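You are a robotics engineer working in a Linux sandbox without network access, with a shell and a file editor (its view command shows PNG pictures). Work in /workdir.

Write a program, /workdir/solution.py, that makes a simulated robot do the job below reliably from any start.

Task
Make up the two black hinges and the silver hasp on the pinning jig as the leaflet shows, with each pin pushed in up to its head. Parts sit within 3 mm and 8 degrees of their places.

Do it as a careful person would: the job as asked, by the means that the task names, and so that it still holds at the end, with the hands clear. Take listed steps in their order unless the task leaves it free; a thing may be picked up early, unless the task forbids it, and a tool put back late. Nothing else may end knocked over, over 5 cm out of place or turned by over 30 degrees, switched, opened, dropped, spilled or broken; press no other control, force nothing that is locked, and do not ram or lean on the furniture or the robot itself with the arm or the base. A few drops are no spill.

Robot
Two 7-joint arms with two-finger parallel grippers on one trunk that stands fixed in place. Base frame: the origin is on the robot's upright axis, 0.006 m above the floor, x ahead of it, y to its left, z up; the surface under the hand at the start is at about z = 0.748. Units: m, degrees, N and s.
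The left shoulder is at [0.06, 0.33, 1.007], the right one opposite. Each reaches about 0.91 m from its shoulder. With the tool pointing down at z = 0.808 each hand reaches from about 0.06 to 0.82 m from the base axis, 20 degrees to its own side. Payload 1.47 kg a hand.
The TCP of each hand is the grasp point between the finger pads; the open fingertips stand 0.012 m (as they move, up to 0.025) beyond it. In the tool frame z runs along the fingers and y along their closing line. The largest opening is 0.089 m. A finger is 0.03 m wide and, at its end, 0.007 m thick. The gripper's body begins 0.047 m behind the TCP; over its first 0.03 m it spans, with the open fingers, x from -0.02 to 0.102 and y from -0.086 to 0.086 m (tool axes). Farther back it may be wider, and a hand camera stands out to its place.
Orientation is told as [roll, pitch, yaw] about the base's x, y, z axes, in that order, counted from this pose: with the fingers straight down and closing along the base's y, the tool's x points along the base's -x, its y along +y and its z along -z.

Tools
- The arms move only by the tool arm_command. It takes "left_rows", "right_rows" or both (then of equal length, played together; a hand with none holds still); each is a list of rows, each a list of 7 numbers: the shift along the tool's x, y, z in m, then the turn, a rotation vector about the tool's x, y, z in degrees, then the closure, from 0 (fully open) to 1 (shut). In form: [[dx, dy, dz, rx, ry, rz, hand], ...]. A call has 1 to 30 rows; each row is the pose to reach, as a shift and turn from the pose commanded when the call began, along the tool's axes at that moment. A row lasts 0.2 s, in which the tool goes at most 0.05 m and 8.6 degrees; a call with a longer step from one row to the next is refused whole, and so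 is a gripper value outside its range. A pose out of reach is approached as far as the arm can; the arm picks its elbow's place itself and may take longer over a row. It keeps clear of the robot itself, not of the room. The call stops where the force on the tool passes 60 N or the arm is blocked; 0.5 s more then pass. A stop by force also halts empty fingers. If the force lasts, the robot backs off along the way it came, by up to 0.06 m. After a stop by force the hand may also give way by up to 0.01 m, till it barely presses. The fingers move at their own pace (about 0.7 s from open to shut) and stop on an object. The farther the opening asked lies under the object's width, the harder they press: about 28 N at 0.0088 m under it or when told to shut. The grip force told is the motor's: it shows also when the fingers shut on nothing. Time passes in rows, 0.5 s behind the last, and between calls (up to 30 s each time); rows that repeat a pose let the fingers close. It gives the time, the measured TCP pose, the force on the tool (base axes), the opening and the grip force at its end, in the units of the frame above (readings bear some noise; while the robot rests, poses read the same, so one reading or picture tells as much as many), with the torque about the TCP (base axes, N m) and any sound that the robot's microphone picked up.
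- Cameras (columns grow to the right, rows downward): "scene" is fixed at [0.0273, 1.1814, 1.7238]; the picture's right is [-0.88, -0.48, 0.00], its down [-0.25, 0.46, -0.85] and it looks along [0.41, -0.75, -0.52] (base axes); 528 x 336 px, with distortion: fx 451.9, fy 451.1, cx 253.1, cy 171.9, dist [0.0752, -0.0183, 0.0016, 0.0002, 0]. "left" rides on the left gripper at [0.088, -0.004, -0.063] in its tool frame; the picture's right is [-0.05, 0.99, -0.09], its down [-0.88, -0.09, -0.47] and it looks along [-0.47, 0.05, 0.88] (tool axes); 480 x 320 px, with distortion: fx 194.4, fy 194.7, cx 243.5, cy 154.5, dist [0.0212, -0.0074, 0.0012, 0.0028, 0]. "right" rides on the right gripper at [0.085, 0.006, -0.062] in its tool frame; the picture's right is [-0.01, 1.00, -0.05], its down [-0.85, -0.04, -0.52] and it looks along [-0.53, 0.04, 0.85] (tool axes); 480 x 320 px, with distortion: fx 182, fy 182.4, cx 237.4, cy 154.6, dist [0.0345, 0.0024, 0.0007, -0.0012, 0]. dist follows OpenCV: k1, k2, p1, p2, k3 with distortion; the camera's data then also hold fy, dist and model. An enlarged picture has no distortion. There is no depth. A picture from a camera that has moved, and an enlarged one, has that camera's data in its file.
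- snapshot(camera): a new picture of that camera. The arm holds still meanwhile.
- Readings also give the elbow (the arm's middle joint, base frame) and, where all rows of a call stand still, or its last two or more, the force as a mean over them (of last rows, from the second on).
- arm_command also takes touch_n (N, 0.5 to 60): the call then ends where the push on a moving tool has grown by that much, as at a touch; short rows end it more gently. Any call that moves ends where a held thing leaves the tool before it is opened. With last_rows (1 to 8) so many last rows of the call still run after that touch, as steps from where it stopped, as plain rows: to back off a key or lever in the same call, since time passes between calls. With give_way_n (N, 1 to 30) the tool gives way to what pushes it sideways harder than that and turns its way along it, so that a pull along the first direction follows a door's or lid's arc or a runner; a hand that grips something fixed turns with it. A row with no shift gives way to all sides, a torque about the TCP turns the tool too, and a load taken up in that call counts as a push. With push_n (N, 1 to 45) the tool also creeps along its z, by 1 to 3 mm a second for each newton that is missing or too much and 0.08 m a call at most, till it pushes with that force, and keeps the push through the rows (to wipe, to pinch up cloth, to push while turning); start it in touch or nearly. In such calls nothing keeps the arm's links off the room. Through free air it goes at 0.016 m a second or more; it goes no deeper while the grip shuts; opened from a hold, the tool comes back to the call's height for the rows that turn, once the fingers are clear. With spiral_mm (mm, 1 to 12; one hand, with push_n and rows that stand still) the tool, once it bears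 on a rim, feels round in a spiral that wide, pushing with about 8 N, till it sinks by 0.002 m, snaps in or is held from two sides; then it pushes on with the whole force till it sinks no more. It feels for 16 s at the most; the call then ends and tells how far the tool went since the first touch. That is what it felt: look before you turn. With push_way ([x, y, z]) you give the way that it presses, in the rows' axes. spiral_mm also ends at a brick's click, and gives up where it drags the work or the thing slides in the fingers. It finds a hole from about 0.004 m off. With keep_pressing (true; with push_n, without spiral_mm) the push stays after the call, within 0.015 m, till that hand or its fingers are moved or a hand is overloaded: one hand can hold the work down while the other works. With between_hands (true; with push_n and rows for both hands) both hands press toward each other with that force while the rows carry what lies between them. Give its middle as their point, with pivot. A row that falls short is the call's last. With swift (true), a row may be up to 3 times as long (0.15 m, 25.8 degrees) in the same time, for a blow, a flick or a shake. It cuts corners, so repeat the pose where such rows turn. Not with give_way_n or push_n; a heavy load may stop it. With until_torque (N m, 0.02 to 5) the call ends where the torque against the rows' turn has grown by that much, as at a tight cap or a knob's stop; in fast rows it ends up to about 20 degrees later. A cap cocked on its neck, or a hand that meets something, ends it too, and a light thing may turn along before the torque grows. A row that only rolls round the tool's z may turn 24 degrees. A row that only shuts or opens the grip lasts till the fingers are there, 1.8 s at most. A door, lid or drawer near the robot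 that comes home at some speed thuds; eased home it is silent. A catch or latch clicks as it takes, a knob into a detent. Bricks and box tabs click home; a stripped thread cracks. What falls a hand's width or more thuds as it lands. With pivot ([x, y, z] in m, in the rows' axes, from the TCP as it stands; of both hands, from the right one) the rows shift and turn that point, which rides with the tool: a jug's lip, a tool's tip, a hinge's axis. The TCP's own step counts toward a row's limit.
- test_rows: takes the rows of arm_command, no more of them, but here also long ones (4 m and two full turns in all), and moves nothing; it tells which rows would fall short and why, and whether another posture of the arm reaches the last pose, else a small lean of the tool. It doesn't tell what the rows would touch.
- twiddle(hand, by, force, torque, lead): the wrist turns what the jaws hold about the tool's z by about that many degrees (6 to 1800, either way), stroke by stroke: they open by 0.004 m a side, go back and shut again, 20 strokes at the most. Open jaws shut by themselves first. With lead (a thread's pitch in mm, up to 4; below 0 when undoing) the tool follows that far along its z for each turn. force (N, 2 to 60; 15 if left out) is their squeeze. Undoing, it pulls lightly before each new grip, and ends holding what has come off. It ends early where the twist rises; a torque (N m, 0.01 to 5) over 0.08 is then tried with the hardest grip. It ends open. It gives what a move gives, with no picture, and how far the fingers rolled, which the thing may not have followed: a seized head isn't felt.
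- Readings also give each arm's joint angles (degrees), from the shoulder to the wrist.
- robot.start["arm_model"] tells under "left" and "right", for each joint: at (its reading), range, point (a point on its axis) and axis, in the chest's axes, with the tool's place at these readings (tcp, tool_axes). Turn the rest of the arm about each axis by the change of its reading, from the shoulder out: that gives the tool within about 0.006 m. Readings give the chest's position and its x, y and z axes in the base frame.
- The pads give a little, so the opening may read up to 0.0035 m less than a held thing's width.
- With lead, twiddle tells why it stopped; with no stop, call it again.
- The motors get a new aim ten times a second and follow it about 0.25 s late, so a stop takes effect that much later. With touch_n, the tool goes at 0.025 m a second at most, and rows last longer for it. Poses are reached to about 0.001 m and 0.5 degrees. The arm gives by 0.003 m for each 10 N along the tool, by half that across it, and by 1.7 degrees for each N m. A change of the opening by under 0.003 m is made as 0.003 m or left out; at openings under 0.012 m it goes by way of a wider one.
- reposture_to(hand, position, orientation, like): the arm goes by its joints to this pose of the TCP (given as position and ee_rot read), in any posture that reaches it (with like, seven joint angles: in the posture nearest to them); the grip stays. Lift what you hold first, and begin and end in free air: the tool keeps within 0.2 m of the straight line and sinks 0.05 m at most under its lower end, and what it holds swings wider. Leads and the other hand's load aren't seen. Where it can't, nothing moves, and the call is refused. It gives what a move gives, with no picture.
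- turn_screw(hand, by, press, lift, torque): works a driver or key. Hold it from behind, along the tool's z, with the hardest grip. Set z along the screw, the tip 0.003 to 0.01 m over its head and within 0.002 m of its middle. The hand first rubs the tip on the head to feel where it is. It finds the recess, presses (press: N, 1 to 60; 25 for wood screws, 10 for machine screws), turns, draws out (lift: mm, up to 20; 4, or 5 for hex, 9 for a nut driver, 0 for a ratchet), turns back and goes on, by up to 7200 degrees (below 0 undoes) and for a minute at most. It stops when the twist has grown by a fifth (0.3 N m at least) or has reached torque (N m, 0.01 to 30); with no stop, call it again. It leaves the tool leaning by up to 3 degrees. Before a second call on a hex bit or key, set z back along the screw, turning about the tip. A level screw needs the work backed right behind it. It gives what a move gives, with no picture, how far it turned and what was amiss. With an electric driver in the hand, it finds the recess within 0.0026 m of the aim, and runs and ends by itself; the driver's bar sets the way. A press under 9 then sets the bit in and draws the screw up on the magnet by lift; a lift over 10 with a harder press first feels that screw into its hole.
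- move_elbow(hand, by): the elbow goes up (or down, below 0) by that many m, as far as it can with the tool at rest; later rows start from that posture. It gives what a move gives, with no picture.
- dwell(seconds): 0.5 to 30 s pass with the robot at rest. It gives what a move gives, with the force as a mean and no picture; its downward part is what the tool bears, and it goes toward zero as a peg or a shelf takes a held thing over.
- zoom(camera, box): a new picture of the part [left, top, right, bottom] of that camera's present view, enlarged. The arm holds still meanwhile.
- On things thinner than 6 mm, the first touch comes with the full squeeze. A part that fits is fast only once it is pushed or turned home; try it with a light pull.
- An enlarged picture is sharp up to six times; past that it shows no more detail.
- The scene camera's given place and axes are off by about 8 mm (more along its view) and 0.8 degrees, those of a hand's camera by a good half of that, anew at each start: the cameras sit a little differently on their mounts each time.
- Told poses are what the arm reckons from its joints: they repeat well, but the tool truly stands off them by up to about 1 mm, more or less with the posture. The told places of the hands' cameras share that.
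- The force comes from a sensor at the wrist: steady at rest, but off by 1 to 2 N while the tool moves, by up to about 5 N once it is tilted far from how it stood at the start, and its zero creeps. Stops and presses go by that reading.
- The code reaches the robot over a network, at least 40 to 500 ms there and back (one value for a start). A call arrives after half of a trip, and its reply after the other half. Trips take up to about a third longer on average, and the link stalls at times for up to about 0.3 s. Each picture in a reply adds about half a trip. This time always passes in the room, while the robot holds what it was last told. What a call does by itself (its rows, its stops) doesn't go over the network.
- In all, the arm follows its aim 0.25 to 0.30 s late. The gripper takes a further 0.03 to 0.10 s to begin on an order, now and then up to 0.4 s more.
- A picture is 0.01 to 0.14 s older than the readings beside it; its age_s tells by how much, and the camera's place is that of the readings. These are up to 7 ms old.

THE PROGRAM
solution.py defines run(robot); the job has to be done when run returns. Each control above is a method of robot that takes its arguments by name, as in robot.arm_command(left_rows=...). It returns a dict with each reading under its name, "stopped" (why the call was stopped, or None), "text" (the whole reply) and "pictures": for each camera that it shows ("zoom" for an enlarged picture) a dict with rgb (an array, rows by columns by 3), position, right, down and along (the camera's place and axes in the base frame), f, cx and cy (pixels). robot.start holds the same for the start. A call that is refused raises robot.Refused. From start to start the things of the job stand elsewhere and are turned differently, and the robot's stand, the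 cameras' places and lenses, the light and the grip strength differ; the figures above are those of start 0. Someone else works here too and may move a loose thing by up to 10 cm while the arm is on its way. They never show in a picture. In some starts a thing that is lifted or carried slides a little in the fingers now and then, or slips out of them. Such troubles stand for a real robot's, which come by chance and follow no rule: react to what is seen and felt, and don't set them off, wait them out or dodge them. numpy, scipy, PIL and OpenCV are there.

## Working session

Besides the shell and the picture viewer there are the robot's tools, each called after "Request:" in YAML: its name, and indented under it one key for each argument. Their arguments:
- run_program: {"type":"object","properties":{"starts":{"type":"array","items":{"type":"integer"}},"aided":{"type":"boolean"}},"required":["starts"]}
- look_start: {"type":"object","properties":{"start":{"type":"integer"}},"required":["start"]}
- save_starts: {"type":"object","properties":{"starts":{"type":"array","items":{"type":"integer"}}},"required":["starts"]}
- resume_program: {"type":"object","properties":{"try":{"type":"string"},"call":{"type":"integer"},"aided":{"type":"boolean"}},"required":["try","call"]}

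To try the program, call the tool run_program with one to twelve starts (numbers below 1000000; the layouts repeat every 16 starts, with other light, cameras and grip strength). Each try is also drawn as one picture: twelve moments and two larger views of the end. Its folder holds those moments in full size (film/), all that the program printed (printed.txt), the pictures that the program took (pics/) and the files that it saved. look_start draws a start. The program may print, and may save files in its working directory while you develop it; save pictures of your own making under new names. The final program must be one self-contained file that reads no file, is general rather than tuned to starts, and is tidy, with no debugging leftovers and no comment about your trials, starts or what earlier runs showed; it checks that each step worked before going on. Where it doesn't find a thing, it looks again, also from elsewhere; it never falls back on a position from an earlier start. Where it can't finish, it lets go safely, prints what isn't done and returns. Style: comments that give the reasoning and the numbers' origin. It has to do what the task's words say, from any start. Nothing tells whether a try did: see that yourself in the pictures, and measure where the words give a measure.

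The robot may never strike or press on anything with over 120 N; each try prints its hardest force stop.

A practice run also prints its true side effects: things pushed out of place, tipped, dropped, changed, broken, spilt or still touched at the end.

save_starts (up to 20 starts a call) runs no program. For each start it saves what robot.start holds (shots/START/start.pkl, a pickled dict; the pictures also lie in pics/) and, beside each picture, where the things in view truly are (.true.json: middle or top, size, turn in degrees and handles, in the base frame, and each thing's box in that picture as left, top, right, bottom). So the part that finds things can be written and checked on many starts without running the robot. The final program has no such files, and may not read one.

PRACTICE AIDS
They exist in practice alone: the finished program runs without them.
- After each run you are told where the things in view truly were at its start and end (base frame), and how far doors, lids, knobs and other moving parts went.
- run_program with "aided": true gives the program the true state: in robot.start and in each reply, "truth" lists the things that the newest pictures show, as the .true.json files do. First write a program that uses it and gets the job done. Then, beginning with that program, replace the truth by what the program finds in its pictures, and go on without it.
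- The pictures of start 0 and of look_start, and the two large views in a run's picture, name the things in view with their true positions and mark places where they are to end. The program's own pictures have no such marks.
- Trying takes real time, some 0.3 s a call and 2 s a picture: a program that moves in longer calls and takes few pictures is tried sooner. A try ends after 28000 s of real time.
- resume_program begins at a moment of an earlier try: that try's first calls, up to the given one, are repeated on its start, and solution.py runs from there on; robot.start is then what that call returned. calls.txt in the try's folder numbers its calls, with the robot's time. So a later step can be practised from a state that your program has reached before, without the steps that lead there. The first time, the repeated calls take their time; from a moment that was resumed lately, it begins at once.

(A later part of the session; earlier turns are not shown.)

```bash
cd /workdir && sed -n 344,356p solution.py; sed -n 640,1090p solution.py
```

```text
PEG_PLACES = [(joint * PITCH + x, side * y) for joint in (-1, 0, 1) for side in (-1, 1)
              for x, y in ((-HOLE_X, OUTER_HOLE_Y), (HOLE_X, INNER_HOLE_Y))]
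JIG = Shape("jig", "wood", [
    Plate(rounded_box(*JIG_X, *JIG_Y, 0.0), 0.0, 0.0,
          [rounded_box(PITCH + SLOT_X - 14.55, PITCH + SLOT_X + 14.55, -19.55, 19.55, 0.0)],
          hides=False, spacing=3.0),
    *[Turned([(0, 2.6), (2.6, 2.6), (5.0, 2.15), (PEG_HEIGHT, 1.15)], shift([x, y, 0]), True)
      for x, y in PEG_PLACES]])

# The fingers, in the tool frame.
FULL_OPENING = 88.9
PAD_HALF, FINGER_THICKNESS = 15.0, 7.0

    return inverse(fingers.pose) @ mount if fingers.support > 0.6 else None


# ---------------------------------------------------------------------------------------------
# Finding things: pictures are laid flat on a level plane and searched for colours and outlines.
# ---------------------------------------------------------------------------------------------

WORK_X, WORK_Y = (280.0, 960.0), (-760.0, 760.0)   # all of the table that the hands can get at
REST_HEIGHT = {OUTER: 23.0, INNER: 23.0, STRAP: 23.0, PIN: 26.0, STAPLE: 3.0}   # over the table


def level_grid(height, step, xs=WORK_X, ys=WORK_Y):
    """Points of a level plane: x grows with the column, y with the row."""
    x, y = np.meshgrid(np.arange(*xs, step), np.arange(*ys, step))
    return np.dstack([x, y, np.full(x.shape, height)])


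def laid_flat(picture, values, grid):
    """The picture's values at the grid's points, and how well it shows each (0 for not at all)."""
    pixels = picture.project(grid).astype(np.float32)
    return (cv2.remap(values, pixels, None, cv2.INTER_LINEAR, borderMode=cv2.BORDER_REPLICATE),
            cv2.remap(np.maximum(picture.clearance - 4, 0), pixels, None, cv2.INTER_LINEAR))


def tints(picture):
    """Brightness, redness and yellowness as logarithms, counted from the picture's commonest
    colour. That is the table's, so the camera's own cast and exposure drop out."""
    if "tints" not in picture.cache:
        r, g, b = cv2.split(np.log(cv2.GaussianBlur(picture.rgb, (0, 0), 0.7) + 8))
        values = np.dstack([(r + g + b) / 3, r - g, g - b])
        greener = values[..., 1] <= np.median(values[..., 1])
        picture.cache["tints"] = values - np.median(values[greener], axis=0)
    return picture.cache["tints"]


def mosaic(pictures, grid):
    """The tints at the grid's points, and which of the points any picture shows."""
    views = [laid_flat(picture, tints(picture), grid) for picture in pictures]
    total = sum(clear for _, clear in views)
    blend = sum(values * clear[..., None] for values, clear in views)
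    return blend / np.maximum(total, 1e-6)[..., None], total > 0


def table_height(pictures):
    """The height at which the overlapping pictures agree best on the marks of the table's top."""
    top = min(picture.tool[2, 3] for picture in pictures)
    heights = np.arange(top - 480, top - 150, 3.0)
    marks = []
    for picture in pictures:
        values = tints(picture)[..., :2]
        detail = cv2.GaussianBlur(values, (0, 0), 2.0) - cv2.GaussianBlur(values, (0, 0), 8.0)
        marks.append(np.tanh(detail / np.median(np.abs(detail), axis=(0, 1)) / 2))
    scores = []
    for height in heights:
        grid = level_grid(height, 6.0)
        views = [laid_flat(picture, values, grid) for picture, values in zip(pictures, marks)]
        stack = np.array([values * (clear > 0)[..., None] for values, clear in views])
        count = sum(clear > 0 for _, clear in views)
        agreement = (stack.sum(0) ** 2 - (stack ** 2).sum(0)).sum()
        scores.append(agreement / np.sqrt((count * (count - 1)).sum() + 1))
    return float(heights[np.argmax(scores)])


def bare_spots(pictures, table, radius):
    """Points of the table between the arms with nothing near them, barest first. Boards are
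    redder than the table; its own blotches are too, but they are small. Brightness counts for
    little, since the light falls unevenly."""
    step = 4.0
    grid = level_grid(table, step, (300.0, 700.0), (-300.0, 300.0))
    colours, shown = mosaic(pictures, grid)
    colours = cv2.GaussianBlur(colours, (0, 0), 4.0) * [0.3, 1.0, 1.0]
    odd = np.where(shown, np.linalg.norm(colours, axis=2), 9.0)
    disc = cv2.getStructuringElement(cv2.MORPH_ELLIPSE, (2 * int(radius / step) + 1,) * 2)
    odd = cv2.dilate(odd, disc, borderValue=9.0)[::8, ::8].ravel()
    order = np.argsort(odd)
    return grid[::8, ::8].reshape(-1, 3)[order[odd[order] < odd.min() + 0.075]]


def find_jig(pictures, table):
    """The jig is the reddest long bar on the table; its pegs and pocket tell which way round."""
    step, length, found = 2.0, JIG_X[1] - JIG_X[0], []
    grid = level_grid(table + JIG_HEIGHT, step)
    redness = cv2.GaussianBlur(mosaic(pictures, grid)[0][..., 1], (0, 0), 1.0)
    disc = cv2.getStructuringElement(cv2.MORPH_ELLIPSE, (13, 13))   # drops the table's blotches
    redness = cv2.morphologyEx(redness, cv2.MORPH_OPEN, disc)
    for level in (0.55, 0.65, 0.75, 0.85):
        mask = np.uint8(redness > level * redness.max())
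        for contour in cv2.findContours(mask, cv2.RETR_EXTERNAL, cv2.CHAIN_APPROX_SIMPLE)[0]:
            centre, sides, angle = cv2.minAreaRect(contour)
            size = step * max(sides) / length
            if not (0.75 < size < 1.3 and 4.5 * min(sides) < max(sides) < 8 * min(sides)):
                continue
            middle = grid[0, 0] + step * np.array([*centre, 0.0])
            for heading in angle + 90 * (sides[1] > sides[0]) + np.array([0, 180]):
                jig = Body(JIG, shift(middle) @ turn(heading * Z) @ shift(-size * JIG.middle), size)
                for reach in (7.0, 3.0):
                    jig = fit(jig, pictures, grow=0.05, reach=reach)
                found.append(jig)
    best = max(found, key=lambda jig: jig.support, default=None)
    return best if best and best.support > 0.4 else None


def sightings(shape, size, picture, height, count, posture=np.eye(4)):
    """The places, at this height, where the picture looks most like the shape seen from above."""
    step = 1.2 if shape in (PIN, STAPLE) else 1.6
    centre = shape.middle * [1, 1, 0] + (shape is not PIN) * SHEET * Z
    plane = height + centre[2] * size
    frame = np.array([[0, 0], [1, 0], [0, 1], [1, 1]]) * picture.limit
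    rays = np.c_[(frame - picture.centre) / picture.f, np.ones(4)] @ picture.camera[:3, :3].T
    reach = picture.eye + rays * (plane - picture.eye[2]) / np.minimum(rays[:, 2:], -0.6)
    grid = level_grid(plane, step, *zip(reach.min(0)[:2], reach.max(0)[:2]))
    finer = step / picture.pixel_size(grid.mean((0, 1)))
    contrast = cv2.GaussianBlur(picture.contrast(shape.colour), (0, 0), 0.4 * finer)
    channels, clear = laid_flat(picture, contrast, grid)
    maps = edge_maps(np.atleast_3d(channels) / max(finer, 1.0) ** 0.5, 0.6) * (clear > 0)

    eye = apply(inverse(posture), [0.1, 0.1, 1e4])
    points, tangents = (np.vstack(part) for part in zip(
        *[piece.edges(eye, 1.0, False) for piece in shape.pieces]))
    low = np.flatnonzero((points[:, 2] < KNUCKLE + 2) | (eye[2] < 0))   # tops shift with the view
    low = low[np.linspace(0, len(low) - 1, 64).astype(int)]
    points = apply(posture, points[low] - centre) * size / step
    normals = np.cross(apply(posture, tangents[low]), Z)
    rim, (rows, columns) = int(np.abs(points).max() * 1.5) + 1, clear.shape
    maps = np.pad(maps, [(0, 0), (rim, rim), (rim, rim)])
    best, heading = np.zeros((2, rows, columns), np.float32)
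    for yaw in np.arange(0.0, 360.0, 5.0):
        score = np.zeros_like(best)
        offsets = np.round(apply(turn(yaw * Z), points)).astype(int) + rim
        for (x, y, _), way in zip(offsets, direction_index(apply(turn(yaw * Z), normals))):
            score += maps[way, y:y + rows, x:x + columns]
        heading[score > best], best = yaw, np.maximum(best, score)

    found = []
    while len(found) < count and best.max() > 0.25 * len(points):
        row, column = np.unravel_index(best.argmax(), best.shape)
        cv2.circle(best, (int(column), int(row)), int(15 / step), 0.0, -1)
        # The outlines are nearly the same end for end, so both ways round are fitted.
        tries = [Body(shape, shift(grid[row, column]) @ turn((heading[row, column] + half) * Z)
                      @ posture @ shift(-size * centre), size) for half in (0, 180)]
        tries = [fit(body, [picture], height=3.0, reach=max(3.0, 2.5 * finer)) for body in tries]
        found.append(max(tries, key=lambda body: body.support))
    return found


def shine(body, picture, spots):
    """How much brighter the plate is at these spots than a black one would be.

    Seen from straight above, flat faces mirror the light: black ones are then nearly as bright
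    as the table and silver ones twice that. Both are darker from aside, or if they lean.
    """
    tilt = min(body.tilt, 180 - body.tilt)
    slant = norm(swing(picture.eye - body.middle, Z)) + 2 * tilt
    between = np.interp(slant, [5, 20], [0.3, 0.0]) - np.interp(tilt, [5, 15], [0.0, 0.15])
    return np.median(picture.sample(tints(picture), spots)[:, 0]) - between


def judged(body, picture, pictures=()):
    """The sighting with less support where it is cut off or has the wrong colour. An outer leaf
    is named by its brightness, in all pictures that show it, since one may catch a lamp's glare."""
    shape = body.shape
    if shape is PIN:   # beside its streak of light, head and shank are yellower than the ground
        spots = body.at([[[x, y, 0] for x in (-11, -aside, aside, 11)]
                         for y, aside in ((-9, 3.0), (-5, 3.0), (15, 1.0), (24, 1.0))])
        yellow = picture.sample(tints(picture), spots) @ [0, 0.3, 1]
        own = yellow[1:3].max(0)
        excess = own - yellow[::3].max(0)
        coloured = excess[:2].mean() > 0.1 and excess[2:].mean() > 0.0 and own.mean() > 0.12
    else:
        spots = body.at([[shape.middle[0] + x, y, SHEET] for x in (-6, 6) for y in (-7, 7)])
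        views = [view for view in pictures if view.shows(spots).all()] or [picture]
        bright = np.mean([shine(body, view, spots) for view in views])
        if shape in (OUTER, HASP):
            shape = HASP if bright > 0 else OUTER
        # The other shapes come in one colour only, so they are given the benefit of the doubt.
        likely = bright > -0.25 if shape.colour == "silver" else bright < 0.25
        # Steel is grey but for the camera's cast; wood has about twice as much red as blue.
        r, g, b = np.median(picture.sample(picture.rgb, spots), axis=0) + 8
        coloured = likely and r / b < 1.45 and g / b < 1.3
    share = (0.5 + 0.5 * picture.shows(body.corners).mean()) * (1.0 if coloured else 0.7)
    return Body(shape, body.pose, body.size, share * body.support)


def distinct(bodies, least):
    """The best of each group of sightings that lie on one another, best first."""
    kept = []
    for body in sorted(bodies, key=lambda body: -body.support):
        if body.support > least and not any(body.overlaps(other) for other in kept):
            kept.append(body)
    return kept


def find_parts(pictures, size, table):
    """The parts that lie level on their rests."""
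    return distinct([judged(body, picture, pictures) for picture in pictures
                     for shape, height in REST_HEIGHT.items()
                     for body in sightings(shape, size, picture, table + height * size, 4)], 0.55)


def fallen_postures(shape):
    """How a part may lie after a fall: leaning on something, or on another face."""
    if shape is PIN:
        return [turn(angle * X) for angle in (-30, -15, 15, 30)]
    if shape is STAPLE:   # on its side, it rests on an edge of its plate and on its loop
        return [turn(rotvec) for rotvec in (20 * X, 20 * Y, 126 * X, 107 * Y)]
    leaning = [turn(angle * unit(np.array([x, y, 0.0]))) for angle in (17, 34)
               for x, y in itertools.product((-1, 0, 1), repeat=2) if x or y]
    # Upside down, a leaf rests on its knuckle and its far edge.
    far = max(shape.hull[:, 0], key=abs)
    over = turn((180 - np.degrees((2 * KNUCKLE - SHEET) / far)) * Y)
    return leaning + [turn(25 * axis) @ over for axis in (0 * X, X, -X, Y, -Y)]


def find_loose(pictures, shape, size, table, postures):
    """Parts of this shape at any height, from two pictures: what is sighted in one is slid along
    the line of sight until it matches the other too."""
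    found = []
    heights = (0.0, 12.0, 24.0, 34.0) if len(postures) == 1 else (8.0, 28.0)
    for (first, second), posture, height in itertools.product(
            (pictures, pictures[::-1]), postures, heights):
        for body in sightings(shape, size, first, table + height * size, 3, posture):
            if judged(body, first).support > 0.4:
                sight = np.outer(spread(30.0, 1.5), unit(body.middle - first.eye))
                body = best_of(body, second, combined([np.eye(4)], sight), 1.5)
                level = fit(body, pictures)
                free = fit(fit(body, pictures, tilt=10.0), pictures, tilt=10.0, reach=3.0)
                body = unrolled(free if free.support > level.support + 0.06 else level)
                # The two views tell its height to about a centimetre, so it may seem sunk.
                sunk, back = table - body.corners[:, 2].min(), first.eye - body.middle
                if sunk < 16:
                    body = body.moved(shift(max(sunk, 0) * back / back[2]))
                    found.append(judged(body, first, pictures))
    return distinct(found, 0.6 if shape is PIN else 0.65)   # little else has a pin's colour
# ---------------------------------------------------------------------------------------------
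# The arms.
# ---------------------------------------------------------------------------------------------

# From the arm's model: where the wrist lies, counted from the TCP, and the two long links.
WRIST_BACK, WRIST_ASIDE, UPPER_ARM, FOREARM = 247.0, 76.0, 298.0, 351.0
ROW_MM, ROW_DEGREES, MOST_ROWS = 40.0, 8.0, 30   # a little under the limits of arm_command
TOUCH = 2.5                                      # N; the reading is off by up to 2 N in motion


class Trouble(Exception):
    """A step didn't work; it may be tried again."""


class Missed(Trouble):
    """The fingers couldn't take a part in this way; another way may do."""


def hand_pose(heading, lean, place=(0.0, 0.0, 0.0)):
    """The tool with its camera towards the heading and its fingers leaning that way."""
    return shift(place) @ turn(heading * Z) @ turn(180 * X) @ turn(lean * Y)


def lean_and_heading(pose):
    lean = swing(-Z, pose[:3, 2])
    return lean, bearing((turn(-lean) @ pose)[:3, 0])


def angles_of(pose):
    """Roll, pitch and yaw as the robot tells them."""
    return Rotation.from_matrix((pose @ turn(180 * Y))[:3, :3]).as_euler("xyz", degrees=True)


class Arm:
    def __init__(self, robot, name):
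        self.robot, self.name, self.side = robot, name, 1 if name == "left" else -1
        start = robot.start
        self.shoulder = 1000 * np.add(start["chest position"], start["arm_model"][name]["point"][0])
        self.read(start)
        self.aim, self.asked = self.pose, self.opening   # what the arm and fingers were last told
        self.load, self.width = None, 0.0                # the body held, in the tool's frame
        self.lens = start["pictures"][name]
        camera = shift(1000 * np.asarray(self.lens["position"]))
        axes = np.column_stack([self.lens[key] for key in ("right", "down", "along")])
        camera[:3, :3] = Rotation.from_matrix(axes).as_matrix()
        self.mount = inverse(self.pose) @ camera

    def read(self, reply):
        def reading(what):
            return np.asarray(reply[f"{self.name}_{what}"], float)

        rotvec = Rotation.from_euler("xyz", reading("ee_rot"), degrees=True).as_rotvec(degrees=True)
        self.pose = shift(1000 * reading("position")) @ turn(rotvec) @ turn(180 * Y)
        self.force, self.joints = reading("force"), reading("joint angles")
        self.opening, self.elbow = 1000 * float(reading("width")), 1000 * reading("elbow")
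        self.stopped = reply["stopped"]

    @property
    def place(self):
        return self.pose[:3, 3]

    @property
    def holds(self):
        return self.opening > 0.35 * self.width   # a pin's shank is 0.42 of its head

    @property
    def twisted(self):
        """Whether the elbow has wandered far off the top, or the wrist has flipped over."""
        return abs(self.joints[2]) > 60 or abs(self.joints[4]) > 70

    def check_grip(self):
        """The opening shrinks by 7 percent when a knuckle rolls, and by more as it slips out."""
        if self.opening < 0.955 * self.width:
            raise Trouble(f"the {self.load.shape.name} isn't held squarely")

    def wrist_for(self, pose):
        """The way from the shoulder to the wrist, and the last joint's degrees off its middle."""
        axis = pose[:3, 2]
        out = pose[:3, 3] - WRIST_BACK * axis - self.shoulder
        aside = unit(out - (out @ axis) * axis)
        return out - WRIST_ASIDE * aside, norm(swing(aside, pose[:3, 0]))

    def elbow_for(self, pose):
        """Where the elbow is if it stays on top. It goes behind the shoulder as the arm folds."""
        wrist = self.wrist_for(pose)[0]
        way, stretch = unit(wrist), norm(wrist)
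        along = (UPPER_ARM ** 2 + stretch ** 2 - FOREARM ** 2) / (2 * stretch)
        above = np.sqrt(max(UPPER_ARM ** 2 - along ** 2, 0.0))
        return self.shoulder + along * way + above * unit(Z - way[2] * way)

    def slack(self, pose):
        """How easily the pose is reached: the least of the arm's spare length, its distance from
        being folded up, and twice the last joint's spare degrees. Below 0 it isn't."""
        wrist, roll = self.wrist_for(pose)
        return min(UPPER_ARM + FOREARM - 8 - norm(wrist), norm(wrist) - 170, 2 * (165 - roll))

    def play(self, poses, opening=None, **options):
        """Goes through the poses, one to a row. Tells why it was stopped, if it was."""
        if opening is not None:
            self.asked = opening
        closure = float(np.clip(1 - self.asked / FULL_OPENING, 0, 1))
        for first in range(0, len(poses), MOST_ROWS):
            steps = [inverse(self.aim) @ pose for pose in poses[first:first + MOST_ROWS]]
            rows = [[*(step[:3, 3] / 1000).tolist(), *turn_between(np.eye(4), step).tolist(),
                     closure] for step in steps]
            self.read(self.robot.arm_command(**{f"{self.name}_rows": rows}, **options))
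            self.aim = poses[first + len(steps) - 1]
            give = 4.0 + 0.8 * norm(self.force)   # more than the arm bends under this force
            if self.stopped or norm(self.place - self.aim[:3, 3]) > give:
                self.aim = self.pose
            if self.stopped:
                break
        return self.stopped

    def path(self, goals, pace=ROW_MM):
        """Straight ways through the goals. The heading goes round on the side that the last
        joint allows: the camera never points back at the shoulder."""
        poses, start = [], self.aim
        lean, heading = lean_and_heading(start)
        free = bearing(self.place - self.shoulder) + self.side * self.joints[6]
        heading = free + wrap(heading - free)
        for goal in goals:
            new_lean, new_heading = lean_and_heading(goal)
            swivel = wrap(new_heading - heading)
            if abs(swivel) > 20:
                outward = bearing(goal[:3, 3] - self.shoulder)
                swivel = outward + wrap(new_heading - outward) - heading
            way = goal[:3, 3] - start[:3, 3]
            degrees = abs(swivel) + norm(new_lean - lean)
            count = max(1, int(np.ceil(max(norm(way) / pace, degrees / ROW_DEGREES))))
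            for part in np.arange(1, count + 1) / count:
                poses.append(shift(start[:3, 3] + part * way)
                             @ turn(lean + part * (new_lean - lean))
                             @ hand_pose(heading + part * swivel, 0.0))
            start, lean, heading = goal, new_lean, heading + swivel
        return poses

    def go(self, *goals, opening=None, pace=ROW_MM):
        """Moves through free air."""
        stopped = self.play(self.path(goals, pace) + [goals[-1]], opening)
        if stopped:
            raise Trouble(f"the {self.name} arm was stopped: {stopped}")
        if norm(self.place - goals[-1][:3, 3]) > 8 or norm(turn_between(self.pose, goals[-1])) > 4:
            raise Trouble(f"the {self.name} arm fell short")

    def set_opening(self, opening):
        self.play([self.aim] * 2, opening)

    def settle(self, goal):
        """Goes to a pose as exactly as the arm can, which is to about half a millimetre. After a
        stop, the pose that the rows count from isn't known that well: a larger miss lies there."""
        for _ in range(4):
            self.go(goal, pace=10.0)
            miss, twist = self.place - goal[:3, 3], turn_between(goal, self.pose)
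            if norm(miss) < 0.65 and norm(twist) < 0.35:
                break
            self.aim = shift(0.6 * miss) @ turn(0.6 * twist, goal[:3, 3]) @ goal

    def rest_at(self, goal):
        """Goes down to the goal, or till it bears on something there. The arm moves in steps of a
        millimetre, so it aims lower until it is told that it is there."""
        rest = self.force[2]
        for lower in np.arange(0.0, 1.3, 0.3):
            self.play([shift(-lower * Z) @ goal] * 3)
            if self.place[2] < goal[2, 3] + 0.2 or self.force[2] > rest + 1.0:
                break

    def feel(self, way, force=TOUCH, pace=1.0):
        """Moves by the way, a pace to a row, until something pushes back. Tells if it did."""
        count = max(2, int(np.ceil(norm(way) / pace)))
        poses = [shift(way * (i + 1) / count) @ self.aim for i in range(count)]
        return bool(self.play(poses, touch_n=float(force)))

    def pushing(self, start, way, offset=(0.0, 0.0, 0.0)):
        """Pushes from the start along a level way, and yields distance and force step by step.

        The outstretched arm bends downwards by about 0.3 mm for each N of such a push, so each
        step also aims back at the line. Once in touch, the line moves over by the offset, and it
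        gives a little to what pushes it sideways. A step of 1 mm adds about 1.5 N; with a part
        in the fingers they are kept small, since a jerk would break the grip.
        """
        rest, step, moved, given = self.force, 2.0, np.zeros(3), np.zeros(3)
        gone, push = (self.place - start[:3, 3]) @ way, 0.0
        for _ in range(90):
            on_line = shift(gone * way + moved + given) @ start
            change = (shift(step * way + 0.8 * (on_line[:3, 3] - self.place))
                      @ turn(0.5 * turn_between(self.pose, on_line), self.aim[:3, 3]))
            if self.play([change @ self.aim] * 2):
                return
            gone, before = (self.place - start[:3, 3]) @ way, push
            push = (rest - self.force) @ way
            yield gone, push
            if push > 1.5:
                moved += np.clip(offset - moved, -2.5, 2.5)
                given = np.clip(given + 0.1 * (self.force - rest + push * way), -1.5, 1.5)
                step = 0.8 if self.load else 2.5 if abs(push - before) < 1.0 else 1.5

    def relax(self):
        self.play([self.pose] * 2)

    def back_off(self, way, pace=8.0):
        self.go(shift(way) @ self.aim, pace=pace)

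    def reposture(self, pose, wrist_too=True):
        """Goes to a pose in free air with the elbow on top: the first joint points the arm at
        the wrist, and the third is untwisted."""
        outward = bearing(pose[:3, 3] - WRIST_BACK * pose[:3, 2] - self.shoulder)
        like = [-self.side * outward, self.joints[1], 0.0, *self.joints[3:]]
        if wrist_too:
            roll = self.side * wrap(lean_and_heading(pose)[1] - outward)
            like[1:] = [0.0, 0.0, 115.0, 0.0, 50.0, roll]
        self.read(self.robot.reposture_to(hand=self.name, position=(pose[:3, 3] / 1000).tolist(),
                                          orientation=angles_of(pose).tolist(),
                                          like=[float(angle) for angle in like]))
        self.aim = self.pose

    def viewpoint(self, point, heading, lean, distance):
        """The pose from which the camera has the point a little above its picture's middle,
```

```bash
cd /workdir && sed -n 1090,1560p solution.py
```

```text
        """The pose from which the camera has the point a little above its picture's middle,
        where the fingers don't hide it."""
        pose, sight = hand_pose(heading, lean), unit(np.array([0, -0.2, 1]))
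        return shift(point - apply(pose @ self.mount, distance * sight)) @ pose

    def photograph(self, points):
        """An enlarged picture that just holds the points."""
        seen = apply(inverse(self.pose @ self.mount), points)
        pixels = self.lens["f"] * seen[:, :2] / np.maximum(seen[:, 2:], 10.0)
        whole = np.array(self.lens["rgb"].shape[1::-1], float)
        pixels = np.clip(pixels + [self.lens["cx"], self.lens["cy"]], 0, whole)
        half = whole / 2 * np.clip((np.ptp(pixels, axis=0) / whole).max(), 1 / 6, 1)
        middle = np.clip((pixels.min(0) + pixels.max(0)) / 2, half, whole - half)
        box = [int(round(v)) for v in (*(middle - half), *(middle + half))]
        data = self.robot.zoom(camera=self.name, box=box)["pictures"]["zoom"]
        return Picture(data, self.pose, self.mount, self.opening)


def around(points, margin):
    """The points, moved out by the margin to all four sides."""
    sides = margin * np.array([X, -X, Y, -Y])
    return (np.reshape(points, (-1, 1, 3)) + sides).reshape(-1, 3)


# ---------------------------------------------------------------------------------------------
# The job.
# ---------------------------------------------------------------------------------------------

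# The leaflet's steps, each with the place of the part's origin on the jig.
STEPS = [(STAPLE, (PITCH + SLOT_X, 0.0, -POCKET_DEPTH))]
for _x, _leaves in ((-PITCH, (OUTER, INNER)), (0.0, (OUTER, INNER)), (PITCH, (HASP, STRAP))):
    STEPS += [(leaf, (_x, 0.0, 0.0)) for leaf in _leaves] + [(PIN, (_x, -LEAF_HALF, KNUCKLE))]

# The jig lies too far out for an upright hand, so the fingers lean the way the pins go in and
# close along the jig. Given are the width held and where the pads' lowest corners go. A leaf is
# pinched by a knuckle. That is squeezed out unless the pads reach 2 mm below its axis, and there
# is little more room, so one fingertip is set right down on the plate: lightly on an outer leaf,
# which would tip on its rest. The staple is held by its loop, and a pin by its head, with pad
# to spare behind and below it for when the push makes it slide.
GRIPS = {OUTER: (2 * KNUCKLE, (0.0, -20.0, 2.1)), HASP: (2 * KNUCKLE, (0.0, -20.0, 2.1)),
         INNER: (2 * KNUCKLE, (0.0, -1.5, 1.6)), STRAP: (2 * KNUCKLE, (0.0, -1.5, 1.6)),
         STAPLE: (2 * LOOP_HALF, (0.0, -2.0, 6.5)), PIN: (2 * HEAD_RADIUS, (0.0, -13.5, -4.8))}
LEANS = (25.0, 30.0, 35.0, 40.0)   # with less, the camera nears the leaflet behind the jig
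CLEARANCE = 3.0                    # between each open finger and the part; less than a rest's post
SURE = 0.75                        # the support above which a sighting is hardly ever false
MOST_TROUBLES = 8                  # in a row, before the job is given up
# The front of the gripper's body, from the robot's description, less the opened fingers' links.
PALM = Block([-20.0, 102.0], [-55.0, 55.0], [-47.0]).hull
# A pin on the table lies on the rim of its head and on its shank's end.
PIN_LYING = turn(-np.degrees((HEAD_RADIUS - SHANK_RADIUS) / SHANK_LENGTH) * X)


def held_width(body, width=None):
    """The part's width between the pads: that of its usual grip, unless another is given."""
    return body.size * (GRIPS[body.shape][0] if width is None else width)


def grip_on(body, lean, reverse=False):
    """The tool's pose in the frame of the body that it holds."""
    lowest = np.array([-PAD_HALF, 0.0, fingertip_reach(held_width(body))])
    grip = hand_pose(90.0, lean, body.size * np.array(GRIPS[body.shape][1])) @ shift(-lowest)
    centre = -0.45 * HEAD_LENGTH * body.size * Y * (body.shape is PIN)
    return turn(180 * Z, centre) @ grip if reverse else grip


def pinches(body):
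    """Other ways to hold a part, the surer ones first: (axis closed along, width, place)."""
    shape = body.shape
    extent, plate = np.ptp(shape.hull, axis=0), shape.pieces[0].hull
    if shape is PIN:
        return [(0, 2 * HEAD_RADIUS, -3.0 * Y), (0, 2 * SHANK_RADIUS, 43.0 * Y),
                (1, extent[1], shape.middle), (0, 2 * HEAD_RADIUS, -9.0 * Y)]
    middle = (plate.min(0) + plate.max(0)) / 2
    across = [(1, extent[1], middle + side * 9.0 * X) for side in (-1, 1)]
    along = [(0, extent[0], [shape.middle[0], side * 11.0, middle[2]]) for side in (-1, 1)]
    if shape is STAPLE:
        raised = [(1, 3.0, 20.0 * Z), (0, 2 * LOOP_HALF, 17.0 * Z)]
    else:   # towards either end of the knuckles, as deep as the usual grip goes
        end = max(piece.hull[:, 1].max() for piece in shape.pieces[1:]) - 7.0
        raised = [(0, 2 * KNUCKLE, [0.0, y, 9.0]) for y in (-end, end) if body.tilt < 10]
    return raised + across + along * (shape is not STRAP)   # that is longer than the hand opens


def pinch_on(body, axis, width, place, side, lean):
    """The tool's pose with the place 3 mm inside the pads' lowest corners, and how far these go
    below it: down on what the part lies on, but 7 mm are enough."""
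    closing, point, way = side * body.pose[:3, axis], body.at(place), np.sign(lean)
    depth = min(point[2] - body.corners[:, 2].min() + 1.0, 7.0 * body.size)
    return (shift(point) @ turn(swing(closing * [1, 1, 0], closing))
            @ turn((bearing(closing) + 90) * Z) @ hand_pose(0.0, lean, (-3.0 * way, 0.0, -depth))
            @ shift([way * PAD_HALF, 0.0, -fingertip_reach(width * body.size)])), depth


def fingertip_at(point, way, lean, side):
    """The shut hand, leaning along the way, with the tip of its front finger at the point."""
    return (shift(point) @ turn(lean * np.cross(way, Z)) @ hand_pose(bearing(way) + 90 * side, 0.0)
            @ shift([0, -side * FINGER_THICKNESS, -fingertip_reach(0.0)]))


def lies_well(body):
    """Whether the usual grip will do. A plate that rises from its knuckle leaves no room for it."""
    rise = np.sign(body.shape.middle[0]) * body.pose[2, 0]
    return body.tilt < 55 and (body.shape in (PIN, STAPLE) or rise < 0.15)


def find_slid(body, pictures):
    """A held part that has slid: between flat pads it can shift, swing about their closing line
    and, if it is a leaf, droop about its knuckle."""
    across, closing, along = pictures[0].tool[:3, :3].T
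    pivot = body.at(np.add(GRIPS[body.shape][1], [0.0, 3.0, 3.5]))
    droops = (0.0,) if body.shape in (PIN, STAPLE) else (0.0, 11.0)
    shifts = combined([np.eye(4)], np.outer(spread(7.0, 0.8), across),
                      np.outer(spread(7.0, 1.2), along))
    found, fingers = [], [pictures[0].fingers]
    for droop, swung in itertools.product(droops, spread(32.0, 8.0)):
        change = (turn(swung * closing, pivot)
                  @ turn(droop * np.sign(body.shape.middle[0]) * body.pose[:3, 1], pivot))
        found.append(fit(best_of(body.moved(change), pictures[0], shifts, 1.5), pictures, fingers,
                         tilt=6.0, reach=10.0))
    return fit(max(found, key=lambda body: body.support), pictures, fingers, tilt=6.0)


def among(body, others):
    return any(norm(body.middle - other.middle) < 12 for other in others)


def ways_round(body):
    """The staple is the same both ways round."""
    halves = (0, 180) if body.shape is STAPLE else (0,)
    return [Body(body.shape, body.pose @ turn(half * Z), body.size, body.support)
            for half in halves]


class Job:
    def __init__(self, robot):
        self.robot, self.arms = robot, [Arm(robot, "left"), Arm(robot, "right")]
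        self.high = np.mean([arm.place[2] for arm in self.arms])
        self.jig, self.goals, self.done = None, [], []   # goals: the parts in their places
        self.loose, self.spots = [], []                  # parts seen lying; bare table
        self.lost = []                                   # parts as they were when last known
        self.span = dict.fromkeys(self.arms, 0.0)        # how far the work reaches to each side
        self.troubles, self.dice = 0, np.random.default_rng(0)

    @property
    def size(self):
        return self.jig.size

    @property
    def table(self):
        return self.jig.pose[2, 3] - JIG_HEIGHT * self.size

    @property
    def ahead(self):
        """The way the pins go in, which is also the way the table's sides run."""
        return self.jig.pose[:3, 1]

    def other(self, arm):
        return self.arms[arm is self.arms[0]]

    @property
    def to_do(self):
        return [goal for goal in self.goals if goal not in self.done]

    def leaves_of(self, goal):
        """The two leaves of the joint that the goal belongs to."""
        return [leaf for leaf in self.goals if leaf.shape not in (PIN, STAPLE)
                and abs(leaf.local(goal.pose[:3, 3])[0]) < 1]

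    # --- Getting about ---

    def outward(self, arm, points):
        return arm.side * np.asarray(points) @ np.cross(Z, self.ahead)

    def ease(self, arm, pose, rise=80.0):
        """How well the arm can work at this pose and up to rise above it; below 0 it can't.

        A wall may stand beside the work, so wrist and elbow stay within the span of the parts
        and the shoulders; the elbow may drift out by three quarters of the wrist's lean. Hand
        and wrist also stay 160 mm, two of their widths, short of where the other hand rests,
        and the palm stays above the rests.
        """
        place = pose[:3, 3]
        hand, wrist, elbow, shoulder = self.outward(
            arm, [place, place - WRIST_BACK * pose[:3, 2], arm.elbow_for(pose), arm.shoulder])
        elbow = max(elbow, shoulder + 0.3 * (hand - shoulder) + 0.75 * (wrist - hand))
        room = min(max(self.span[arm], shoulder) + 25 - max(wrist, elbow),
                   min(hand, wrist) - self.outward(arm, self.other(arm).shoulder) - 160)
        slack = min(arm.slack(shift(height * Z) @ pose) for height in (0.0, rise))
        least = min(slack, room, apply(pose, PALM)[:, 2].min() - self.table - 27.0)
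        if least < 0:
            return least
        lean = lean_and_heading(pose)[0]
        awkward = abs(lean @ unit((place - arm.shoulder) * [1, 1, 0])) + abs(norm(lean) - 27.0)
        # After repeated trouble the ranking is shaken, so that other grips and views get a turn.
        luck = self.dice.uniform(0.4, 1.0) if self.troubles > 1 else 1.0
        return luck * min(slack, 40.0) / (1 + awkward / 20)

    def glide(self, arm, goal, opening=None):
        """A long move in free air. The arm picks its elbow's place itself and lets it wander, so
        the way is gone in stretches, and the elbow is put back on top if it leaves the span."""
        pace = 25.0 if arm.load else ROW_MM
        limit = max(self.span[arm], self.outward(arm, arm.shoulder))
        for _ in range(12):
            room = limit - self.outward(arm, arm.elbow)
            if room < -8 and abs(arm.joints[2]) > 10:
                arm.reposture(arm.aim, wrist_too=False)
            poses, rows = arm.path([goal], pace), int(max(3, (room + 25) / 6))   # 6 mm to a row
            if len(poses) <= rows:
                break
            arm.go(poses[rows - 1], opening=opening, pace=pace)
        arm.go(goal, opening=opening, pace=pace)

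    def travel(self, arm, goal, opening=None):
        """Goes up, across and down, high enough to carry a part over the staple on the jig."""
        self.park(self.other(arm))
        if norm((goal - arm.aim)[:2, 3]) > 15 or norm(turn_between(arm.aim, goal)) > 15:
            cruise = self.table + (JIG_HEIGHT + LOOP_TOP) * self.size + 45
            if arm.twisted and not arm.load:
                self.park(arm)
            if arm.aim[2, 3] < cruise:
                arm.back_off((cruise - arm.aim[2, 3]) * Z, 25.0)
            self.glide(arm, shift(max(cruise - goal[2, 3], 0) * Z) @ goal, opening)
        if norm(goal - arm.aim) > 0.01 or opening not in (None, arm.asked):
            arm.go(goal, opening=opening, pace=15.0)

    def park(self, arm):
        """Takes the hand out of the other's way, to a pose with the elbow on top."""
        place = (arm.shoulder + 520 * self.ahead) * [1, 1, 0] + (self.table + 250) * Z
        if norm(arm.place - place) > 20:
            rise = place[2] - 70 - arm.place[2]
            if rise > 0:   # an arm that is stretched out or folded up can't rise straight
                homeward = unit((place - arm.place) * [1, 1, 0]) * (arm.slack(arm.pose) < 60)
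                arm.play(arm.path([shift(rise * (Z + 0.6 * homeward)) @ arm.aim]))
            arm.reposture(hand_pose(bearing(self.ahead), 20.0, place))

    # --- Looking ---

    def calibrate(self, arm):
        for x, y in ((560, 230), (500, 200), (620, 170)):
            arm.go(hand_pose(0.0, 20.0, (x, y * arm.side, self.high - 60)))
            pictures = []
            for opening in (FULL_OPENING, 55.0, 20.0):
                arm.set_opening(opening)
                tip, half = fingertip_reach(opening), opening / 2 + 16
                box = Block([-24, 26], [-half, half], [tip - 28, tip + 10])
                pictures.append(arm.photograph(apply(arm.pose, box.hull)))
            mount = true_mount(pictures, arm.mount)
            if mount is not None:
                arm.mount = mount
                return
        raise Trouble(f"the {arm.name} camera doesn't show its fingers")

    def survey(self, aside=(0.0, 0.0)):
        """Overlapping pictures of the table. Each is the part of the camera's view that lies
        beyond the fingers; the outer ones look farther out than the hand goes."""
        pictures = []
        for arm in self.arms:
            for x, y, inner, top in ((665, 100, 80, 75), (650, 275, 45, 75),
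                                     (500, 100, 80, 62), (500, 295, 45, 62)):
                place = (x + aside[0], (y + aside[1]) * arm.side, self.high)
                arm.go(hand_pose(0.0, 20.0, place), opening=14.0)
                box = np.array([[inner, -top, 100], [inner - 160, 105 - top, 100]])
                pictures.append(arm.photograph(apply(arm.pose @ arm.mount, box * [arm.side, 1, 1])))
        return pictures

    def see_jig(self, picture, others=(), reach=3.0, tilt=0.4):
        """The jig with all that has been put on it, as this picture has it."""
        pieces = [Shifted(piece, self.jig.local(part.pose[:3, 3]), part.shape.colour == "black")
                  for part in self.done for piece in part.shape.pieces
                  if piece is not PIN.pieces[1]]   # the shank is inside the knuckles
        jig = Body(Shape("jig", "wood", JIG.pieces + pieces), self.jig.pose, self.size)
        jig = search_level(jig, picture, reach, 0.0, others=others)
        jig = fit(jig, [picture], others, height=2.0, tilt=tilt, yaw=0.3, reach=7.0)
        if jig.support < 0.35:
            raise Trouble("the picture doesn't show the jig as it should be")
        return jig

    def register(self, picture, others=(), reach=3.0):
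        """Moves the picture's camera so that it sees the jig in its known place. What is measured
        in it afterwards is measured against the jig, free of the arm's and the camera's errors."""
        change = self.jig.pose @ inverse(self.see_jig(picture, others, reach).pose)
        picture.locate(change @ picture.tool, inverse(picture.tool) @ picture.camera)
        return picture

    def measure_jig(self):
        """Both hands touch the jig's top and look at it from there. The touch tells how far the
        camera is from the top, and so the picture tells the kit's size."""
        seen = []
        for arm in self.arms:
            lowest = np.array([-PAD_HALF, 0.0, fingertip_reach(14.0)])
            spots = [self.jig.pose @ hand_pose(90.0, lean, self.size * np.array([x, -17.0, 0.0]))
                     @ shift(-lowest) for x in (-PITCH, 0.0, PITCH) for lean in LEANS]
            spot = max(spots, key=lambda pose: self.ease(arm, pose))
            if self.ease(arm, spot) < 0:
                continue
            self.travel(arm, shift(14 * Z) @ spot, opening=14.0)
            if not arm.feel(-26 * Z):
                raise Trouble("the jig's top isn't where the pictures put it")
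            top = min(apply(arm.pose, lowest + side * 14 * Y)[2] for side in (-1, 1))
            arm.back_off(10 * Z)
            picture = arm.photograph(around(apply(spot, lowest) + 22 * self.ahead, 48))
            jig = self.see_jig(picture, reach=6.0, tilt=0.0)
            scale = (picture.eye[2] - top) / (picture.eye[2] - jig.pose[2, 3])
            seen.append(Body(JIG, shift((scale - 1) * (jig.pose[:3, 3] - picture.eye)) @ jig.pose,
                             scale * jig.size))
        if not seen:
            raise Trouble("the jig is out of reach")
        heading = bearing(sum(jig.pose[:3, 0] for jig in seen))
        self.jig = Body(JIG, shift(np.mean([jig.pose[:3, 3] for jig in seen], axis=0))
                        @ turn(heading * Z), np.mean([jig.size for jig in seen]))

    def note(self, found):
        """Takes the sightings in place of older ones of the same things."""
        found = [body for body in found if not among(body, self.done)]
        self.loose = found + [body for body in self.loose
                              if not any(body.overlaps(other) for other in found)]
        self.loose.sort(key=lambda body: -body.support)
        sure = np.vstack([body.corners for body in [self.jig, *self.loose]
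                          if body is self.jig or body.support > SURE])
        for arm in self.arms:
            self.span[arm] = max(self.span[arm], self.outward(arm, sure).max())

    def prepare(self):
        """Finds the jig and the parts. After trouble it looks from other places."""
        for arm in self.arms:
            if arm.place[2] < self.high - 120:
                arm.back_off(60 * Z - 30 * X, ROW_MM)
            arm.reposture(hand_pose(0.0, 20.0, (600.0, 230.0 * arm.side, self.high)))
        for arm in self.arms:
            self.calibrate(arm)
        pictures = self.survey(bool(self.troubles) * self.dice.uniform(-35.0, 15.0, 2))
        self.jig = find_jig(pictures, table_height(pictures))
        if self.jig is None:
            raise Trouble("the pictures don't show the jig")
        self.measure_jig()
        self.note(find_parts(pictures, self.size, self.table))
        self.spots = [spot for spot in bare_spots(pictures, self.table, 65.0)
                      if not any(body.covers(spot, 85.0) for body in self.loose
                                 if body.shape is not STAPLE)]
        self.goals = [Body(shape, self.jig.pose @ shift(self.size * np.array(place)), self.size)
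                      for shape, place in STEPS]

    def view(self, point, distance, arms=None):
        """(ease, arm, pose) for looking down on the point."""
        views = [(arm, arm.viewpoint(point, bearing(point - arm.shoulder), lean, distance))
                 for arm in arms or self.arms for lean in (15.0, 22.0, 30.0, 40.0)]
        return max(((self.ease(*view, rise=0.0), *view) for view in views), key=lambda v: v[0])

    def noted(self, shape):
        """The surest sightings of this shape, no more than are still needed."""
        needed = sum(goal.shape is shape for goal in self.to_do)
        return [body for body in self.loose if body.shape is shape][:needed]

    def is_new(self, body):
        """Whether the part isn't known yet. One that is known by another name keeps that name
        only if it was seen well and no more parts bear it than the kit has."""
        sure = [other for other in self.loose if other.support > SURE]
        doubtful = {other.shape for other in sure if other not in self.noted(other.shape)}
        return not among(body, self.done + [other for other in sure if other.shape not in doubtful]
                         + self.noted(body.shape))

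    def look_around(self, point, shape):
        """The nearest part of this shape that isn't known yet; None if there is none. The two
        pictures reach farther than the 10 cm by which someone may have moved it."""
        for distance in (260.0, 210.0, 170.0):
            ease, arm, pose = self.view(point, distance)
            if ease > 0:
                break
        else:
            return None
        beside = max((pose @ shift(aside * Y) for aside in (-70.0, 70.0)),
                     key=lambda other: self.ease(arm, other, rise=0.0))
        pictures = []
        for view in (pose, beside):
            self.travel(arm, view, opening=14.0)
            pictures.append(arm.photograph(around(point, 125.0)))
        for postures in ([np.eye(4)], fallen_postures(shape)):
            found = find_loose(pictures, shape, self.size, self.table, postures)
            new = [body for body in found
                   if self.is_new(body) and (body.support > 0.8 or len(postures) > 1)]
            self.note(new)
            new = [body for body in new if body.shape is shape]
            if new:
                return min(new, key=lambda body: norm(body.middle - point) - 300 * body.support)
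        return None

    def forget(self, body):
        """Strikes the part from those known to lie about; it will be sought from there."""
        self.loose = [other for other in self.loose if norm(other.middle - body.middle) > 1]
        self.lost = [other for other in self.lost if norm(other.middle - body.middle) > 1] + [body]

    def locate(self, goal):
        """A part for the goal, freshly seen. One that has gone astray is sought first. Then comes
        one that lies in the way, or else the handiest. Last, the whole table is searched."""
        shape, near = goal.shape, goal.middle
        for _ in range(6):
            noted = self.noted(shape)
            astray = [body for body in self.lost if body.shape is shape]
            if not astray and not noted:
                break
            body = astray[-1] if astray else max(noted, key=lambda body: (
                any(self.in_way(body, pin) for pin in self.to_do), self.best_grip(body, goal)[0]))
            self.forget(body)
            found, near = self.look_around(body.middle, shape), body.middle
            self.lost = [other for other in self.lost if other is not body]
            if found:
                return found
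        points = level_grid(self.table + 15, 160.0, (380.0, 780.0), (-560.0, 561.0)).reshape(-1, 3)
        for point in sorted(points, key=lambda point: norm(point - near)):
            found = self.look_around(point, shape)
            if found:
                return found
        raise Trouble(f"no {shape.name} is to be seen")

    def look_at(self, arm, body, reach, yaw):
        picture = arm.photograph(around(body.corners, reach + 6))
        body = fit(search_level(body, picture, reach, yaw, reach / 2), [picture])
        body = unrolled(refit(body, [picture]))
        if body.support < 0.6:
            raise Trouble(f"the {body.shape.name} isn't where it was")
        return body

    # --- Planning ---

    def in_way(self, body, goal):
        """Whether the body lies on the goal's place, or in the lane that the fingers take to push
        a pin in."""
        if self.jig.covers(body.middle, 0.0) and goal.moved(shift(-5 * Z)).is_under(body):
            return True
        x, y, z = (self.size * goal.local(body.corners)).T
        back = (PIN_LENGTH + HEAD_LENGTH) * self.size + 20
        high = (z > -11.0) & (-back < y) & (y < 0)
        return bool(goal.shape is PIN and high.any()
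                    and x[high].min() < PAD_HALF + 3 and x[high].max() > -PAD_HALF - 3)

    def free_spots(self):
        spots = [spot for spot in self.spots
                 if not any(body.covers(spot, 65.0) for body in self.loose)]
        return spots[::1 + len(spots) // 20]

    def access(self, arm, body, pose, width=None):
        """The ease of taking the part at this pose. It is below 0 if the fingers would meet the
        jig or another part on their way down, or catch under one on their way up."""
        ease = self.ease(arm, pose)
        fingers = Body(finger_shape(held_width(body, width) + 2 * CLEARANCE), pose)
        others = [other for other in self.loose
                  if other.support > SURE and norm(other.middle - body.middle) > 1]
        hemmed = ease > 0 and any(other.covers(body.middle, 90.0) and fingers.is_under(other)
                                  for other in (self.jig, *self.done, *others))
        return -1.0 if hemmed else ease

    def best_grip(self, body, goal):
        """(ease, arm, the body as it is taken, grip) for carrying it straight to its place."""
        options = []
        for arm, lean, turned in itertools.product(self.arms, LEANS, ways_round(body)):
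            grip = grip_on(body, lean)
            eases = self.access(arm, body, turned.pose @ grip), self.ease(arm, goal.pose @ grip)
            options.append((min(eases), arm, turned, grip))
        return max(options, key=lambda option: option[0])

    def best_spot(self, arm, grip, goal):
        """(ease, the part lying there) for putting it down where a hand can take it on from."""
        shape, best = goal.shape, (-np.inf, None)
        lying = shift(self.size * HEAD_RADIUS * Z) @ PIN_LYING if shape is PIN else np.eye(4)
        lying = shift(-self.size * shape.middle * [1, 1, 0]) @ lying
        bodies = [Body(shape, shift(spot) @ turn(yaw * Z) @ lying, self.size, 1.0)
                  for spot in self.free_spots() for yaw in range(0, 360, 15)]
        for ease, body in sorted(((self.ease(arm, body.pose @ grip), body) for body in bodies),
                                 key=lambda option: -option[0]):
            if ease > max(best[0], 0.0) or best[1] is None:
                best = max(best, (min(ease, self.best_grip(body, goal)[0]), body),
```

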